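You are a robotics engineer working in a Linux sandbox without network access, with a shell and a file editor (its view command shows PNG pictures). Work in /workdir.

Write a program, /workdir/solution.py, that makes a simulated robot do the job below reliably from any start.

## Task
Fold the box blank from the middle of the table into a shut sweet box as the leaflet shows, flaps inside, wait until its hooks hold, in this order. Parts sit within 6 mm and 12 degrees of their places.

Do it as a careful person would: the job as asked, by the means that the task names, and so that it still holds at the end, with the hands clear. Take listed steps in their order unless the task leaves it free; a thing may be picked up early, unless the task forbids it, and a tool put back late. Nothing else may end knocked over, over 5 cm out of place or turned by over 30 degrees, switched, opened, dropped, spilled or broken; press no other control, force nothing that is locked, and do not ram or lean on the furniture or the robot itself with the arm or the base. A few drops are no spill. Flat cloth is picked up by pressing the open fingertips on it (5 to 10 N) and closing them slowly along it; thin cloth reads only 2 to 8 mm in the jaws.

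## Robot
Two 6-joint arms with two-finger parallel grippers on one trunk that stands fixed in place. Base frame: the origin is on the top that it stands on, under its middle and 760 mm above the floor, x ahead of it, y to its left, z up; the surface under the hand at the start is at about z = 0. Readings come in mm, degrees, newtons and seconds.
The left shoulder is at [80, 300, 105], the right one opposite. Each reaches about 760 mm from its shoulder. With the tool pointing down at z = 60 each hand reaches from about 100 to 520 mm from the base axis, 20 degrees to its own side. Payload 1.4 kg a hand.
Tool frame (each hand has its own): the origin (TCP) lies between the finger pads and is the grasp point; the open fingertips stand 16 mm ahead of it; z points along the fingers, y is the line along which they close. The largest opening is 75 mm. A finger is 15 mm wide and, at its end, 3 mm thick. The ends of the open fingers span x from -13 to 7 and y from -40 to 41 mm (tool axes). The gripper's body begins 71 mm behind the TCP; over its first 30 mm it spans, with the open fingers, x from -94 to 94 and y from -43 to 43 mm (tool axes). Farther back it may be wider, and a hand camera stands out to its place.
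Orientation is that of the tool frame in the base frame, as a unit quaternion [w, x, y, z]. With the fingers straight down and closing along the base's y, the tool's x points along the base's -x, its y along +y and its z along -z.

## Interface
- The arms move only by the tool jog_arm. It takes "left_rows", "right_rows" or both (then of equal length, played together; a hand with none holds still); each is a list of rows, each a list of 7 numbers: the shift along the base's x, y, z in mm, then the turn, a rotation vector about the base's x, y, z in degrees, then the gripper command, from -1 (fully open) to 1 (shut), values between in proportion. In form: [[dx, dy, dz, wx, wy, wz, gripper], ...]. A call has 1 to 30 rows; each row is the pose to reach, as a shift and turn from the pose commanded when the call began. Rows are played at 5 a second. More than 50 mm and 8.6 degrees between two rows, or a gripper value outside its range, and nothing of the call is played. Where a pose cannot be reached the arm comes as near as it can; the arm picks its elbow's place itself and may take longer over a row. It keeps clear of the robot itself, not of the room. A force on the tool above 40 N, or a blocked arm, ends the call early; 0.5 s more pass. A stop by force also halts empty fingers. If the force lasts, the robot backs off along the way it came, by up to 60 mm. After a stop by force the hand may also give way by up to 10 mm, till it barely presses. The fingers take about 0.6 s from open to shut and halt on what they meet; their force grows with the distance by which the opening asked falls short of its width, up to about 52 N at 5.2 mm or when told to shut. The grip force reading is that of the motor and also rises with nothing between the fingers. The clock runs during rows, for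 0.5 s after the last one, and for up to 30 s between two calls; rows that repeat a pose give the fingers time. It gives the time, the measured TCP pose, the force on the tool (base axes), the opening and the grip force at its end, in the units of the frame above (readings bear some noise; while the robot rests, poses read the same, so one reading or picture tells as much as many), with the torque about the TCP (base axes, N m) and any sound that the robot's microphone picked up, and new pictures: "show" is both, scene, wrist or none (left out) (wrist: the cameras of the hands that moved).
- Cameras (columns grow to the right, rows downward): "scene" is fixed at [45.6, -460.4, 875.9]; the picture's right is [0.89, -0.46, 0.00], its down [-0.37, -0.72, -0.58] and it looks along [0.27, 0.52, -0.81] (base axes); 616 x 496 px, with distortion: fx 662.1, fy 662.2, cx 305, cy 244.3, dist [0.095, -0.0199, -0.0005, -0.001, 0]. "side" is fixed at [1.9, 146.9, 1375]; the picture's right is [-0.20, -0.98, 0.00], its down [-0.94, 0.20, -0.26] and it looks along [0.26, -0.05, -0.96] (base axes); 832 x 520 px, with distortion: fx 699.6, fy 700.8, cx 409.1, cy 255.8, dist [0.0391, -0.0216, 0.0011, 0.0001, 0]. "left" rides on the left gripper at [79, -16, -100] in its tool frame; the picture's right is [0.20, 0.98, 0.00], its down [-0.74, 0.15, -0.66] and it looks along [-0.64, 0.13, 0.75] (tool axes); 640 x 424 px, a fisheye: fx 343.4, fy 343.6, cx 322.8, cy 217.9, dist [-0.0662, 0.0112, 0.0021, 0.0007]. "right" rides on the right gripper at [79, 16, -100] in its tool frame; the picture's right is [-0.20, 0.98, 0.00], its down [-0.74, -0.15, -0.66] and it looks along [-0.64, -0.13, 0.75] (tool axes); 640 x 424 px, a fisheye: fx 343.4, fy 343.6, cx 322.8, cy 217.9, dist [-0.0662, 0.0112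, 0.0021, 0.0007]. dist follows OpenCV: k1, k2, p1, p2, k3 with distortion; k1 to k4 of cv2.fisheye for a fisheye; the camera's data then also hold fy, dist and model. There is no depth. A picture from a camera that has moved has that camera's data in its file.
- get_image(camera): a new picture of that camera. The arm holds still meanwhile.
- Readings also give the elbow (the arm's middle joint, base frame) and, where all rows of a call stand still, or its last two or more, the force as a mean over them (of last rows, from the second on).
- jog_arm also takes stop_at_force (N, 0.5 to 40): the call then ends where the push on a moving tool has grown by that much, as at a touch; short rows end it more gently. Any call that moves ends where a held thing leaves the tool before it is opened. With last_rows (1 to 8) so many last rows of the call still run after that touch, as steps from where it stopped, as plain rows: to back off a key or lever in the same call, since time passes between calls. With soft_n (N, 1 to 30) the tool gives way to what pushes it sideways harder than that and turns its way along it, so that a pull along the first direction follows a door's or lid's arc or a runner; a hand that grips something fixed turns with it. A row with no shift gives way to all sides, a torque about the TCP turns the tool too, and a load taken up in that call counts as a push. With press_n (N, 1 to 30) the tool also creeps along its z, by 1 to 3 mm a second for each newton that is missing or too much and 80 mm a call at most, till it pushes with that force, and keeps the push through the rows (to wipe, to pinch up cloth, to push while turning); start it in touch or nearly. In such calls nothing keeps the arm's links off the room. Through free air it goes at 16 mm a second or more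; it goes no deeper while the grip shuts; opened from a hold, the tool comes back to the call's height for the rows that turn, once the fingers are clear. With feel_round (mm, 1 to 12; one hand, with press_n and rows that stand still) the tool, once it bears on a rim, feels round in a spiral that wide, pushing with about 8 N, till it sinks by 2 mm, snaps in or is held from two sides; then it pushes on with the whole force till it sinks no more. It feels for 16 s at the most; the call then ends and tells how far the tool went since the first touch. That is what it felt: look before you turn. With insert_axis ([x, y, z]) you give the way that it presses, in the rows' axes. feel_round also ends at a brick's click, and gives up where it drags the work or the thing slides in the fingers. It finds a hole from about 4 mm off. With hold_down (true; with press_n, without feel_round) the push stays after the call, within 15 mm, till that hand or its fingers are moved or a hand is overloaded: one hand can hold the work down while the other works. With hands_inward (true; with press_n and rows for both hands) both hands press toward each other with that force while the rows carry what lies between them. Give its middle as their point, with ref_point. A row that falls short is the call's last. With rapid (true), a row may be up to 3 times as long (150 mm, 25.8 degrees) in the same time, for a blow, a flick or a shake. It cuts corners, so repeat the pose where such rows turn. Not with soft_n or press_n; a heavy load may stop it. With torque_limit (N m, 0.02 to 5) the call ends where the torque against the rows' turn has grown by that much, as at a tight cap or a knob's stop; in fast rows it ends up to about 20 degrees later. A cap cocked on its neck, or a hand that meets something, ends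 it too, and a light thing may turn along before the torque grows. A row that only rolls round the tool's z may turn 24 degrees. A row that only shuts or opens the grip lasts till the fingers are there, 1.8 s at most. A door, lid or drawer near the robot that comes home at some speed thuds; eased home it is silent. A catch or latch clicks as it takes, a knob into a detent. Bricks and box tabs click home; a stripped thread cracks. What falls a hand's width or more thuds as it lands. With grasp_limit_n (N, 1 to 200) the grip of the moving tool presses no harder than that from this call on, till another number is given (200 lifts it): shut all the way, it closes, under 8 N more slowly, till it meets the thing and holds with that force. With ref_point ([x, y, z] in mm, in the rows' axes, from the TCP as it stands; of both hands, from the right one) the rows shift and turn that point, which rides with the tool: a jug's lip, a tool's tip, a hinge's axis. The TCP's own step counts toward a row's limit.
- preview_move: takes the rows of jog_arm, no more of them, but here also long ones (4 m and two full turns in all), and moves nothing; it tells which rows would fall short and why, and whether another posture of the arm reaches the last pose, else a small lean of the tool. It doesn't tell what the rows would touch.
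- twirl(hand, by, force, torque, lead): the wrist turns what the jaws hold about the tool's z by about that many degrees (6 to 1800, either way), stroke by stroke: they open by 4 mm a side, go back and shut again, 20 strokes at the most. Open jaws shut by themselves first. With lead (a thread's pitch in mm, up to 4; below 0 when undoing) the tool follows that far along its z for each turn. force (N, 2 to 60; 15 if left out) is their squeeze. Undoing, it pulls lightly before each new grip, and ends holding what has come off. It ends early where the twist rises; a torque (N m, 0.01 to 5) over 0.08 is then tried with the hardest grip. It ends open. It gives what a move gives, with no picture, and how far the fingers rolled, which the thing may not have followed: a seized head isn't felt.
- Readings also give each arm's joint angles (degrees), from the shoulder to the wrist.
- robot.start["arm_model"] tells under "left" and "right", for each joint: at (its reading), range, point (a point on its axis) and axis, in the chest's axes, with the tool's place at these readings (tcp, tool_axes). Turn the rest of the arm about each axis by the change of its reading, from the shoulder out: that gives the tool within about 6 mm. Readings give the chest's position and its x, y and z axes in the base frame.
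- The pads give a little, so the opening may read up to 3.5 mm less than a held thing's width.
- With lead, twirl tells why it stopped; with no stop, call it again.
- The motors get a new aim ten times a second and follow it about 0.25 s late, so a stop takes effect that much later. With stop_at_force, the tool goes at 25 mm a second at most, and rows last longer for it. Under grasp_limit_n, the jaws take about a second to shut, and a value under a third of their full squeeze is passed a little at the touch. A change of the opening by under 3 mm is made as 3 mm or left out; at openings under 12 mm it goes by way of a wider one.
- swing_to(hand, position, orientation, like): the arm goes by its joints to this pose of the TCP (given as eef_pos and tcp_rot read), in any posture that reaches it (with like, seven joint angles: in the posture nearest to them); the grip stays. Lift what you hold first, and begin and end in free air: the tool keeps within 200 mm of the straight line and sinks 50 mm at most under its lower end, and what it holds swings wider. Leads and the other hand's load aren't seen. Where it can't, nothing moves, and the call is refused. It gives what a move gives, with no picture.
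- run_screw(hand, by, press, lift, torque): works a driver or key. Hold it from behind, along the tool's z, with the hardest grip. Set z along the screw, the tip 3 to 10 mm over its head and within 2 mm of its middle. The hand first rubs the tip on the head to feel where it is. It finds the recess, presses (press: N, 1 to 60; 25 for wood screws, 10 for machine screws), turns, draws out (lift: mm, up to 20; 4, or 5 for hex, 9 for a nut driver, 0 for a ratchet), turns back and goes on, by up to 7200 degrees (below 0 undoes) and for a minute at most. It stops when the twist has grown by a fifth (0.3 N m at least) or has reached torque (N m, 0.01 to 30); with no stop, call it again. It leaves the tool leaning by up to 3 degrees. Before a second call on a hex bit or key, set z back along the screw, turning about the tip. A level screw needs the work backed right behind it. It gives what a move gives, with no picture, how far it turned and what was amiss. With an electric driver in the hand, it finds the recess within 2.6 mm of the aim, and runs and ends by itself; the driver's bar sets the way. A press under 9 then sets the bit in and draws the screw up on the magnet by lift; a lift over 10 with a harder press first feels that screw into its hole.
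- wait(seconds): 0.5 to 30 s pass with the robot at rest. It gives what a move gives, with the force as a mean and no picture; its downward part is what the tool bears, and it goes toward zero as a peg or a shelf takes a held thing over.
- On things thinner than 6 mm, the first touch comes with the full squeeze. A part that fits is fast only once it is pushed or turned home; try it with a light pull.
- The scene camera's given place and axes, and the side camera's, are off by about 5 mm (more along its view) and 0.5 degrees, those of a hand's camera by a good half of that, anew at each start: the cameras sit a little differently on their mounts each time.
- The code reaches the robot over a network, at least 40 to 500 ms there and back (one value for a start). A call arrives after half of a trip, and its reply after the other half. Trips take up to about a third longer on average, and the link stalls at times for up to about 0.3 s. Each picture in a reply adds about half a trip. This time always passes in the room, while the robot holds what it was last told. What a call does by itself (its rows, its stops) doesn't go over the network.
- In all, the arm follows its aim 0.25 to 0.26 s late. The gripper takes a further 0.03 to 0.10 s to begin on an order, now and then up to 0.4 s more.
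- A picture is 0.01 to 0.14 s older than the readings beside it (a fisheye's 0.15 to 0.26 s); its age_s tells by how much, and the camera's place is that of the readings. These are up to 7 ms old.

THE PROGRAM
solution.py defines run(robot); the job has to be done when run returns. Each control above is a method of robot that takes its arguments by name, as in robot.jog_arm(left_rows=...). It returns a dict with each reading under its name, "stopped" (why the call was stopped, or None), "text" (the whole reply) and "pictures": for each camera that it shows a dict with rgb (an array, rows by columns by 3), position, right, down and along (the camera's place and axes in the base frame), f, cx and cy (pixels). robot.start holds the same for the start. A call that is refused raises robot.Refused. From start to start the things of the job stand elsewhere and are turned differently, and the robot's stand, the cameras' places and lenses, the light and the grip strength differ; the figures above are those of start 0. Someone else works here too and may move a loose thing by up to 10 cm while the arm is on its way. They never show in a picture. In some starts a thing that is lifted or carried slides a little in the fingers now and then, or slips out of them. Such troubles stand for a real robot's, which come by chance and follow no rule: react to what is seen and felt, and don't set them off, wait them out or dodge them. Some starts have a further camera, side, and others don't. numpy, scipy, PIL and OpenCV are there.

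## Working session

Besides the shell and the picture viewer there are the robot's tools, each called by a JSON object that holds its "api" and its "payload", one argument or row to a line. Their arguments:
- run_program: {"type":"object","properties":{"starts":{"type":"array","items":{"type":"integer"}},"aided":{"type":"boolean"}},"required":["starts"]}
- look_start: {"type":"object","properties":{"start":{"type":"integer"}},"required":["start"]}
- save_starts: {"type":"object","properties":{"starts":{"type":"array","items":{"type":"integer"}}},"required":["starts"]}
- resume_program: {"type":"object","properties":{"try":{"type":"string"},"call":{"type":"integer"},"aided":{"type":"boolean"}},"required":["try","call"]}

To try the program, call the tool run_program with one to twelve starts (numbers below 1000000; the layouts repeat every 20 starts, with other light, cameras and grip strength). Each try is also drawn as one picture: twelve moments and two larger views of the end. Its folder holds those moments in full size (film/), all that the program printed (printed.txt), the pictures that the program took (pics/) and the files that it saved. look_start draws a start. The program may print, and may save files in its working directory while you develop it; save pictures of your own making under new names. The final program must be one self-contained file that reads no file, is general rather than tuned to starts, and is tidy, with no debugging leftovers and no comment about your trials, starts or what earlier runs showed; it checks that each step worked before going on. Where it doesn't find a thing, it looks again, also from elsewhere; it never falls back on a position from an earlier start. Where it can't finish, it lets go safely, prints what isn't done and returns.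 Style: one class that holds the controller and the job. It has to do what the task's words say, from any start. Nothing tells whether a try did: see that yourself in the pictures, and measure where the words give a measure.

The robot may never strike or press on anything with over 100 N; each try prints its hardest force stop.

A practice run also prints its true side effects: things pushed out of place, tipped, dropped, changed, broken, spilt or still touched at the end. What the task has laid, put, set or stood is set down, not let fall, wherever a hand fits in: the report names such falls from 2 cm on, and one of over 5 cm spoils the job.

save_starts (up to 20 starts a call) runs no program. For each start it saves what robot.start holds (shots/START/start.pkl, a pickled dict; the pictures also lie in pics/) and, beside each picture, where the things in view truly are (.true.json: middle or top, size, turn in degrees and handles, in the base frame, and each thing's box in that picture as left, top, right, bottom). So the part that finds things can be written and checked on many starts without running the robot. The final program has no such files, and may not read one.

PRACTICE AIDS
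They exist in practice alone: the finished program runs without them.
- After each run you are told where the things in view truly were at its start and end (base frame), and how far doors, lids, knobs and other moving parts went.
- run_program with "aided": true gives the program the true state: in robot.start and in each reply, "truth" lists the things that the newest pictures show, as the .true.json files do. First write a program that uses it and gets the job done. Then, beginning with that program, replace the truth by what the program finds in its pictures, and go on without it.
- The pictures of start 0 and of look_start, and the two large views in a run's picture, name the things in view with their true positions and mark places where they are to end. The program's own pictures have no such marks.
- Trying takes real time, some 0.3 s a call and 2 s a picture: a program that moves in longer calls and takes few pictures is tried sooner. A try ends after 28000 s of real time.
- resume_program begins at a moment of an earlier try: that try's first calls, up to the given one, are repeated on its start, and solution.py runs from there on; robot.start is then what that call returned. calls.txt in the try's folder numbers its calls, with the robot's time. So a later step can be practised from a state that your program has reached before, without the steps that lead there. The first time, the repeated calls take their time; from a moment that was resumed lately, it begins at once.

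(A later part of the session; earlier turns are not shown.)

```bash
cd /workdir; sed -n 881,1331p solution.py; grep -nE "truth|open\(|pickle|imwrite|np\.(load|save)|TODO|debug" solution.py
```

```text
        wide = (150, range(-120, 121, 6)) if self.done else (220, range(-180, 180, 6))
        for span, turns in (wide, (60, range(-12, 13, 3))):
            found = []
            for shape in self.shapes():
                self.expect(3, **shape)
                found.append((self.search(view, span, turns), shape))
            (score, *place), shape = max(found, key=lambda finding: finding[0])
            if score < 300:
                raise Halt(f'the {view["name"]} camera does not show the box')
            for index, spread, value in zip((2, 3, 4), (5, 15, 15), place):
                self.loosen(index, spread, value)
        self.expect(3, **shape)
        self.disturb(0, 0)

    def recognise(self, views, loose):
        """Measures the box, whose place is roughly known and whose loose creases may stand anyhow."""
        x, P, tried = self.x, self.P, []
        for shape in self.shapes():
            self.x, self.P = x.copy(), P.copy()
            self.expect(3, **{name: self.angle(name) for name in loose} | shape)
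            self.absorb(views, self.rough_state(views))
            tried.append((sum(self.likeness(view, view['panels']) for view in views), self.x, shape))
        _, start, shape = max(tried, key=lambda trial: trial[0])
        self.x, self.P = x, P
        self.expect(25, **{name: shape.get(name, self.angle(name)) for name in loose})
        self.measure(views, start)

    def find(self, results):
        """Finds the box and sees how many steps are done; results are the least angles that each step leaves."""
        for least in results[self.done:]:
            self.expect(3, **{name: min(self.angle(name), angle - 12) for name, angle in least.items()})
        hooked = {name: 90 for least in results[:min(self.done, HOOKED)] for name in least}
        self.expect(1, **hooked)
        self.disturb(15, 5)
        # Without a camera to spot it first, the box is looked for where it was seen last.
        for camera in ('scene', None, 'right', 'left') if self.seen else ('scene', 'right', 'left'):
            with contextlib.suppress(Halt), self.tentatively():
                if camera in HANDS:
                    self.overlook(camera, 40)
                if camera:
                    self.spot(*self.new_views([camera]))
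                self.recognise(self.views_around(), [name for name in list(PANELS)[1:] if name not in hooked])
                break
        else:
            raise Halt('no camera shows the box')
        self.seen = True
        # Once the lid is well down, the end walls hide the side flaps and keep them in.
        if self.done >= FLAPS_IN and self.angle('lid') > 45:
            self.expect(1, cornerL=88, cornerR=88)
            self.measure_lid(lid=self.angle('lid'), tuck=self.angle('tuck'))
        self.done = next(i for i, least in enumerate(results) if (i >= self.done and not least)
                         or any(self.angle(name) < angle for name, angle in least.items()))

    def way_home(self):
        """Motions that carry the box home, turning it before it comes near the trunk; none if it is there."""
        turn = (HOME[0] - self.x[2] + 180) % 360 - 180
        if abs(turn) < 4 and np.linalg.norm(HOME[1:] - self.x[3:5]) < 12:
            return []
        start, end = carry(self.level, [0, 68, 0]), carry(on_table(*HOME), [0, 68, 0])
        return [frame(p=(end - start) * [f ** (1 + abs(turn) / 50), f, 0]) @ turn_about(start, [0, 0, turn * f])
                for f in np.linspace(0, 1, 2 + int(max(abs(turn) / 6, np.linalg.norm(end - start) / 15)))]

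    def carrying_range(self, hand, grip, way):
        """How many steps of the way a hand can carry the box by this grip and still let go, and how easily."""
        low, high = (self.gripping(grip, **{grip[0]: angle}) for angle in self.carrying_angles(grip[0]))
        rooms = (self.room(hand, self.solve(hand, M @ high)) for M in way)
        rooms = list(itertools.takewhile(lambda room: room > 5, rooms))
        stops = [i for i, M in enumerate(way[:len(rooms)])
                 if self.reaches(hand, M @ low, M @ back_off(low, 45), raised(M @ back_off(low, 45), 35))]
        return (stops[-1], min(rooms[:stops[-1] + 1])) if 0 in stops else (0, 0)

    def carrying_angles(self, wall):
        """The angles at which a wall is taken and let go, and at which it is held on the way."""
        rest = self.angle(wall)
        return (rest, rest) if rest > 75 else (rest + 9, max(rest + 9, 68))

    def carry_along(self, way):
        """Carries the box by a wall as far along the way as one hand gets with one grip."""
        styles = (45, 1), (35, 1), (25, 1), (0, 1), (0, -1), (-25, -1)
        fronts = [(hand, self.front_grip(hand, 0, *style)) for hand in HANDS for style in styles]
        ends = [(hand, self.flap_grip(hand, 'end', 116, 0, lean)) for hand in HANDS for lean in (0, 30)]
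        for choices in (fronts, ends):
            (last, _), hand, grip = max(((self.carrying_range(*choice, way), *choice) for choice in choices),
                                        key=lambda choice: choice[0])
            if last:
                break
        else:
            raise Halt('no hand reaches a wall to carry it by')
        wall, start = grip[0], self.level
        rest, (low, high) = self.angle(wall), self.carrying_angles(wall)
        self.park(OTHER[hand])
        self.take({hand: grip}, low - rest, 24)
        self.swing({hand: grip}, **{wall: high})
        T, mend = self.aimed(hand), start @ inv(self.level)
        self.move({hand: [(raised(M @ frame(rot(f * rotvec(mend[:3, :3])), f * mend[:3, 3]) @ T, 3), 0)
                          for M, f in zip(way, np.linspace(0, 1, last + 1))]}, speed=25, turn=8)
        end = way[last] @ start
        self.x[2:5] = rotvec(end[:3, :3])[2], *end[:2, 3]
        self.swing({hand: grip}, **{wall: low})
        self.let_go(hand)
        self.disturb(5, 3)
        self.expect(6, **{wall: rest})
        self.look(hand)

    def bring_home(self):
        for leg in range(4):
            way = self.way_home()
            if not way or self.angle('lid') > UPRIGHT:
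                return self.measure(self.views_around()) if leg else None
            self.carry_along(way)

    # ------------------------------------------------------------ the tray

    def raise_walls(self):
        """Folds up the end walls, the front and the back, and hooks the first tab while the back is held."""
        left = {'left': self.flap_grip('left', 'end', 116, -22, 38)}
        right = {'right': self.flap_grip('right', 'end', 116, 0, 0)}
        self.take(left | right, 11)
        self.swing(left | right, endL=91, endR=91)
        self.swing(right, endR=52)
        self.let_go('right')
        self.expect(6, endR=45)
        right = {'right': self.front_grip('right')}
        self.take(right, 8, 24)
        self.confirm(endL=80)
        self.swing(right, front=91)
        self.swing(right, front=55)
        self.let_go('right')
        self.expect(6, front=53, endR=40, fhookR=3)
        self.raise_back()
        self.hook('left', 'bhookL')
        self.let_go('right', back=35, up=20)
        self.expect(4, back=90, lid=-5)
        self.look(*HANDS)
        self.confirm(back=80)

    def raise_back(self):
        """Lifts the lid by its side flap while the left hand pins the floor and holds its end wall up."""
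        def pin(u, z):
            return self.leaning('left', [u, -15, z], 0, 30) @ frame(rot([-3, 0, 0])), 62

        right = {'right': self.flap_grip('right', 'side', 107, 150, 18)}
        self.take(right, max(11, 40 - self.angle('sideR')))
        self.move({'left': [(self.aimed('left'), 12)]}, hold=1)
        self.move({'left': [pin(62, 22), pin(61, 2)]}, speed=6)
        self.swing(right, back=45, sideR=35)
        # Halfway up, the wrist needs another hold; the flap rests in the barely open jaws meanwhile.
        right = {'right': self.flap_grip('right', 'side', 107, 150, -20)}
        self.move({'right': [(self.aimed('right'), 4)]}, hold=1)
        self.move({'right': [(self.gripping(right['right']), 4)]}, turn=7)
        self.move({'right': [(self.aimed('right'), 0)]}, hold=2)
        self.swing(right, back=96, sideR=22, lid=-12)
        # Drawn forward and down, the back wall bears on the end wall's edge and the floor on the table.
        self.move({'right': [(frame(p=self.level[:3, :3] @ [0, -7, -6]) @ self.aimed('right'), 0)]})
        self.expect(2, back=90, endL=88)
        self.expect(6, lid=-6, sideR=22, endR=38, bhookR=2, bhookL=self.angle('bhookL') - 5)
        self.move({'left': [pin(63, 20), (self.leaning('left', [75, -15, 70], 0, 45), 62)]})
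        self.disturb(7, 3, 1, 1)

    def hook(self, hand, tab):
        """Pinches a hook tab and its end wall together until the ear holds in its slit."""
        v, z, lean = (29, 27, 53) if tab.startswith('b') else (-25, 30, 30)

        def over(u, back=0):
            return self.leaning(hand, [u, v - back, z + max(2 * back - 40, 0)], 0, lean)

        def out():
            return [(over(97, 20), 70), (over(100, 42), 70)] if lean > 45 else [(back_off(over(98), 60), 70)]

        self.travel(hand, *out()[-1])
        self.look(hand)
        for _ in range(3):
            self.move({hand: out()[-2::-1] + [(over(97), 70)]}, speed=10)
            self.move({hand: [(over(89.7), 0)]}, speed=6, hold=6)
            self.move({hand: [(over(93), 60)] + out()})
            self.disturb(2, 1, 1, 1)
            self.expect(15, **{tab: 88})
            self.look(hand)
            if self.angle(tab) > 72:
                return self.expect(1, **{tab: 89, 'end' + END[hand]: 90})
        raise Halt(f'the hook "{tab}" does not take')

    def straddle(self, hand, first, second, z):
        """Open fingers from the hand's own end with their tips at two points (u, v); and their opening."""
        first, second = np.r_[first, z], np.r_[second, z]
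        out = np.cross(unit(first - second), [0, 0, 1])
        T = self.at(hand, (first + second) / 2, -sin(52) * out - [0, 0, cos(52)], out)
        return T @ frame(p=[3, 0, 0]), np.linalg.norm(first - second)

    def wipe_front_tab(self, hand):
        """One finger stands the end wall up and keeps it there while the other wipes the tab over it."""
        end, tab = 'end' + END[hand], 'fhook' + END[hand]
        if self.angle(end) < 80:
            self.move({hand: [self.straddle(hand, [137, -4], [152, -68], 21)]})
            self.move({hand: [self.straddle(hand, [91 + 49 * cos(a), -4], [106 + 49 * cos(a), -68], 49 * sin(a) - 14)
                              for a in (45, 60, 75, 90)]}, speed=6)
        else:
            self.move({hand: [self.straddle(hand, [u, -4], [u + 14, -68], 35) for u in (120, 93)]})
        self.move({hand: [self.straddle(hand, [90, -6], second, 34)
                          for second in ([102, -55], [99, -45], [95, -36], [91, -30], [87, -27])]}, speed=4, hold=2)
        self.move({hand: [self.straddle(hand, [100, -6], [100, -27], 34),
                          self.straddle(hand, [140, -6], [150, -45], 60)]}, speed=10)
        self.disturb(2, 1, 1, 1)
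        self.expect(3, **{end: 88})
        self.expect(15, **{tab: 58})

    def wipe_back_tab(self, hand):
        tab = 'bhook' + END[hand]

        def finger(angle, off=0, z=14):
            tip = [90.3 + 25 * cos(angle) + off * sin(angle), 61 - 25 * sin(angle) + off * cos(angle), z]
            return self.at(hand, tip, [-cos(30), 0, -sin(30)], [0, -1, 0])

        self.travel(hand, raised(back_off(finger(self.angle(tab), 10), 45), 20), 0)
        self.look(hand)
        rest = self.angle(tab)
        self.move({hand: [(back_off(finger(rest, 10), back), 0) for back in (18, 0)]})
        self.move({hand: [(finger(a), 0) for a in np.linspace(rest, 90, 6)] + [(finger(90, -2, 17), 0)]},
                  speed=5, hold=2)
        self.move({hand: [(finger(90, 10), 0), (raised(back_off(finger(90, 10), 40), 20), 0)]}, speed=10)
        self.disturb(2, 1, 1, 1)
        self.expect(15, **{tab: 58})

    def hook_end(self, hand, *tabs):
        """Hooks tabs at one end while the other hand holds the front wall upright."""
        holder = {OTHER[hand]: self.front_grip(OTHER[hand])}
        self.travel(hand, *self.straddle(hand, [145, -4], [160, -68], 70))
        self.take(holder, 8 if self.angle('front') < 75 else 0, 24, cameras=HANDS)
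        self.swing(holder, front=90.5)
        self.disturb(2, 1, 1, 1)
        self.expect(8, **{tabs[0]: self.angle(tabs[0])})
        self.look(hand)
        self.confirm(front=80)
        for tab in tabs:
            if self.angle(tab) < 40:
                (self.wipe_front_tab if tab.startswith('f') else self.wipe_back_tab)(hand)
            self.hook(hand, tab)
        self.let_go(OTHER[hand])

    # ------------------------------------------------------------ the lid

    def watch_lid(self, hand):
        """Takes a hand's camera to where it sees the lid from that hand's own end."""
        self.travel(hand, self.viewpoint(carry(self.level, [20 * SIDE[hand], 40, 120]), 70 * SIDE[hand], 50, 290))

    def fold_corner_tab(self, hand):
        """Folds the tab at the hand's own end, while the other hand watches: two wrists do not fit over the box."""
        tab, s = 'corner' + END[hand], SIDE[hand]
        grip = {hand: (tab, tool_frame([s * 111, 225, 0], [-s * sin(12), -cos(12), 0], [s, 0, 0]))}
        self.watch_lid(OTHER[hand])
        self.expect(3, lid=self.angle('lid'))
        self.expect(15, **{name: self.angle(name) for name in ('tuck', tab, 'side' + END[hand])})
        self.take(grip, width=30, up=0, cameras=HANDS)
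        self.swing(grip, **{tab: 115})
        self.swing(grip, **{tab: 60})
        self.let_go(hand, up=10)
        self.expect(3, lid=self.angle('lid'), tuck=self.angle('tuck'))
        self.expect(12, **{tab: 55})
        self.look(*HANDS)
        self.confirm(**{tab: 48})

    def fold_tuck_flap(self):
        self.watch_lid('left')
        self.take({'right': TUCK_GRIP}, width=26, up=0)
        farthest = max((a for a in range(88, 105, 2)
                        if self.reaches('right', raised(self.gripping(TUCK_GRIP, tuck=a), -5))), default=88)
        self.swing({'right': TUCK_GRIP}, down=5, tuck=farthest)
        self.swing({'right': TUCK_GRIP}, down=1, tuck=56)
        self.let_go('right', up=10)
        self.expect(4, lid=self.angle('lid'))
        self.expect(8, tuck=46, sideL=22, sideR=22, cornerL=58, cornerR=58)
        self.look(*HANDS)
        self.confirm(tuck=37)

    def reopen_lid(self):
        """Bends the lid back upright by its tuck flap, while a finger on the front wall keeps the box from tipping."""
        def pin(back, up):
            return raised(back_off(self.leaning('left', [72, -42, 45], 45, 55) @ frame(rot([0, 0, 45])), back), up), 0

        self.travel('left', *pin(40, 15))
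        self.take({'right': TUCK_GRIP}, min(64 - self.angle('lid') - self.angle('tuck'), 0), 30, 0, HANDS)
        self.move({'left': [pin(0, 12), pin(0, 0)]}, speed=8)
        self.swing({'right': TUCK_GRIP}, down=2, lid=-24, tuck=50)
        self.swing({'right': TUCK_GRIP}, lid=-4)
        self.let_go('right', up=10)
        self.move({'left': [pin(0, 12), pin(40, 15)]})
        self.disturb(6, 3)
        self.expect(10, lid=0, tuck=45)
        self.expect(15, sideL=50, sideR=50, cornerL=60, cornerR=60)
        self.measure(self.views_around())
        if self.angle('lid') > UPRIGHT:
            raise Halt('the lid does not stay upright')

    def look_between_fingers(self):
        """Measures the box while the side flaps rest on the fingers; it may have slid to one side between them."""
        self.disturb(8, 3, 1, 1)
        self.expect(3, lid=self.angle('lid'), tuck=45)
        self.expect(12, sideL=95, sideR=95, cornerL=95, cornerR=95)
        views, x, P, tried = self.new_views(HANDS), self.x, self.P, []
        for slide in (-14, -7, 0, 7, 14):
            start = x.copy()
            start[3:5] += slide * self.level[:2, 0]
            start[ANGLES] += [slide * (name in ('sideR', 'cornerR')) - slide * (name in ('sideL', 'cornerL'))
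                              for name in PANELS]
            self.absorb(views, start)
            tried.append((sum(self.likeness(view, view['panels']) for view in views), self.x))
            self.x, self.P, self.views = x, P, []
        self.measure(views, max(tried, key=lambda trial: trial[0])[1])

    def fold_side_flaps(self):
        """Squeezes both side flaps in and draws the lid forward by them, till the end walls keep them in."""
        def finger(hand, u, along, depth, heading, lid, down=0):
            T = self.leaning(hand, on_lid(u, along, depth, lid) - [0, 0, down], heading, 60 + max(lid, 0) / 7)
            return T @ frame(p=[0, -14 * SIDE[hand], 0]), 28

        def on_flap(hand, angle=None, out=0):
            a = self.angle('side' + END[hand]) if angle is None else angle
            return finger(hand, 90 + 37 * cos(a) + out, 72 - a / 20, 37 * sin(a) - 17, 12, self.angle('lid'))

        def squeezing(hand):
            return finger(hand, 86, 67, 20, 22, self.angle('lid'))

        if self.angle('lid') > UPRIGHT:
            self.reopen_lid()
            self.bring_home()
        for hand in HANDS:
            self.travel(hand, *on_flap(hand, out=30))
        self.look(*HANDS)
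        self.move({hand: [on_flap(hand, out=8)] for hand in HANDS})
        self.move({hand: [on_flap(hand, a) for a in np.linspace(self.angle('side' + END[hand]), 85, 5)]
                   + [squeezing(hand)] for hand in HANDS}, speed=4, hold=1)
        for _ in range(3):
            self.look_between_fingers()
            self.move({hand: [squeezing(hand)] for hand in HANDS}, speed=4, hold=1)
            if min(self.angle('sideL'), self.angle('sideR')) > 88:
                break
        self.confirm(sideL=80, sideR=80)
        self.expect(3, sideL=90, sideR=90, cornerL=90, cornerR=90)
        lid = self.angle('lid')
        self.move({hand: [finger(hand, 86, 67, 20, 28, a, min(3, (a - lid) / 4)) for a in np.linspace(lid, 56, 7)[1:]]
                   for hand in HANDS}, speed=5)
        self.move({hand: [finger(hand, 98, 67, 20, 28, 56, 3), finger(hand, 135, 80, 20, 40, 40)]
                   for hand in HANDS}, speed=8)
        self.disturb(3, 2)
        self.expect(10, tuck=45)
        self.expect(20, lid=36, sideL=85, sideR=85)
        self.look(*HANDS)
        self.confirm(lid=20, sideL=78, sideR=78)

    def pusher(self, radius, angle, lean=52):
        """The shut right hand with its tip so far from the lid's hinge, where the lid would be at this angle."""
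        return self.leaning('right', on_lid(0, radius, 0, angle), 55, lean), 0

    def measure_lid(self, **expected):
        """Measures the box from close by, with the right arm about as it stands when it pushes the lid."""
        self.disturb(4, 2)
        self.expect(1, sideL=88, sideR=88)
        self.expect(20, **expected)
        self.travel('right', *self.pusher(165, 63, 45))
        self.overlook('left', 85)
        self.look(*HANDS)

    def lower_lid(self):
        """Strokes the lid forward by its upper edge, and toward its hinge, so that the box does not tip."""
        start = min(self.angle('lid'), 58) - 14
        self.travel('right', *self.pusher(140, start))
        self.move({'right': [self.pusher(*point) for point in np.linspace([103, start], [94, 55], 6)]}, speed=6)
        self.move({'right': [self.pusher(97, 46), self.pusher(140, 46)]})
        self.measure_lid(lid=60, tuck=self.angle('tuck'))
        self.confirm(lid=52)

    def bend_tuck_flap(self):
        """Bends the tuck flap right in by its edge; it then rests steeply enough to be pushed by its face."""
        def edge(angle, before=2):
            tip = on_lid(0, 106 + 30 * cos(angle), 30 * sin(angle), lid + (angle - rest) / 20) - [0, before, 8]
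            return self.leaning('right', tip, 44, 52), 0

        lid, rest = self.angle('lid'), self.angle('tuck')
        self.travel('right', *edge(rest, 18))
        self.move({'right': [edge(angle) for angle in np.linspace(rest, 106, 5)]}, speed=5, hold=1)
        self.move({'right': [edge(85), edge(65), edge(52, 5), edge(52, 22)]}, speed=7)
        self.expect(3, tuck=50)

    def tuck_in(self):
        """Pushes the tuck flap in behind the front wall, while the left hand keeps the box from sliding."""
        def backstop(v, z):
            return self.leaning('left', [25, v, z], 96, 15), 0

        self.travel('left', *backstop(92, 70))
        self.move({'left': [backstop(88, 8), backstop(68, 8)]})
        if self.angle('lid') < 63:
            self.bend_tuck_flap()
        pusher, angle = self.pusher, self.angle('lid') + self.angle('tuck') / 12
        self.travel('right', *pusher(145, angle - 3))
        self.move({'right': [pusher(122, angle)]}, speed=6)
        self.move({'right': [pusher(radius, angle + 2) for radius in (114, 106, 96)],
                   'left': [backstop(v, 8) for v in (66, 63, 58)]}, speed=4, hold=1)
        self.move({'right': [pusher(96, a) for a in np.linspace(angle + 2, 87, 3)[1:]]}, speed=4, hold=1)
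        self.move({'right': [pusher(116, 87), pusher(130, 82)], 'left': [backstop(70, 8), backstop(85, 12)]}, speed=8)
        self.move({'left': [backstop(92, 70)]})
        self.measure_lid(lid=78, tuck=85)
        self.confirm(lid=73, tuck=80)

    def shut_lid(self):
        """Presses the lid home, waits with the hands off and sees that everything holds."""
        self.travel('right', *self.pusher(110, 61, 45))
        self.move({'right': [self.pusher(100, 74, 45), self.pusher(96, 91, 45)]}, speed=6, hold=3)
        self.move({'right': [self.pusher(98, 79, 45), self.pusher(133, 59, 45)]})
        self.park('right')
        self.disturb(4, 2)
        self.expect(20, lid=85, tuck=87, sideL=88, sideR=88, front=89, endL=90, endR=90)
        self.call('wait', seconds=5)
        self.measure(self.views_around())
        self.confirm(lid=86, tuck=58, sideL=64, sideR=64, front=80, endL=80, endR=80)
        for hand in HANDS:
            self.park(hand)
        self.call('wait', seconds=3)

    # ------------------------------------------------------------ the job

    def run(self):
        """Does the steps in their order. Each comes with the least angles that it leaves behind."""
        steps = [('raise the walls', self.raise_walls, dict(back=75, endL=75, bhookL=72)),
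                 ('hook the left end', partial(self.hook_end, 'left', 'fhookL'), dict(front=75, fhookL=72)),
                 ('hook the right end', partial(self.hook_end, 'right', 'fhookR', 'bhookR'),
                  dict(endR=75, fhookR=72, bhookR=72)),
                 ('fold the right corner tab', partial(self.fold_corner_tab, 'right'), {}),
                 ('fold the left corner tab', partial(self.fold_corner_tab, 'left'), {}),
                 ('fold the tuck flap', self.fold_tuck_flap, {}),
                 ('fold the side flaps', self.fold_side_flaps, dict(lid=20, sideL=64, sideR=64)),
                 ('lower the lid', self.lower_lid, dict(lid=52)),
                 ('tuck the lid in', self.tuck_in, dict(lid=73, tuck=70)),
                 ('shut the lid', self.shut_lid, {})]
        names, actions, results = zip(*steps)
        for _ in range(ATTEMPTS):
            try:
                self.find(results)
                self.bring_home()
                for action in actions[self.done:]:
                    action()
                    self.done += 1
                print('The box is folded and shut.')
                return
            except Halt as trouble:
                print(f'Could not {names[self.done]}: {trouble}.')
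                self.withdraw()
        print('Not done:', ', '.join(names[self.done:]) + '.')


def run(robot):
    BoxFolder(robot).run()
```

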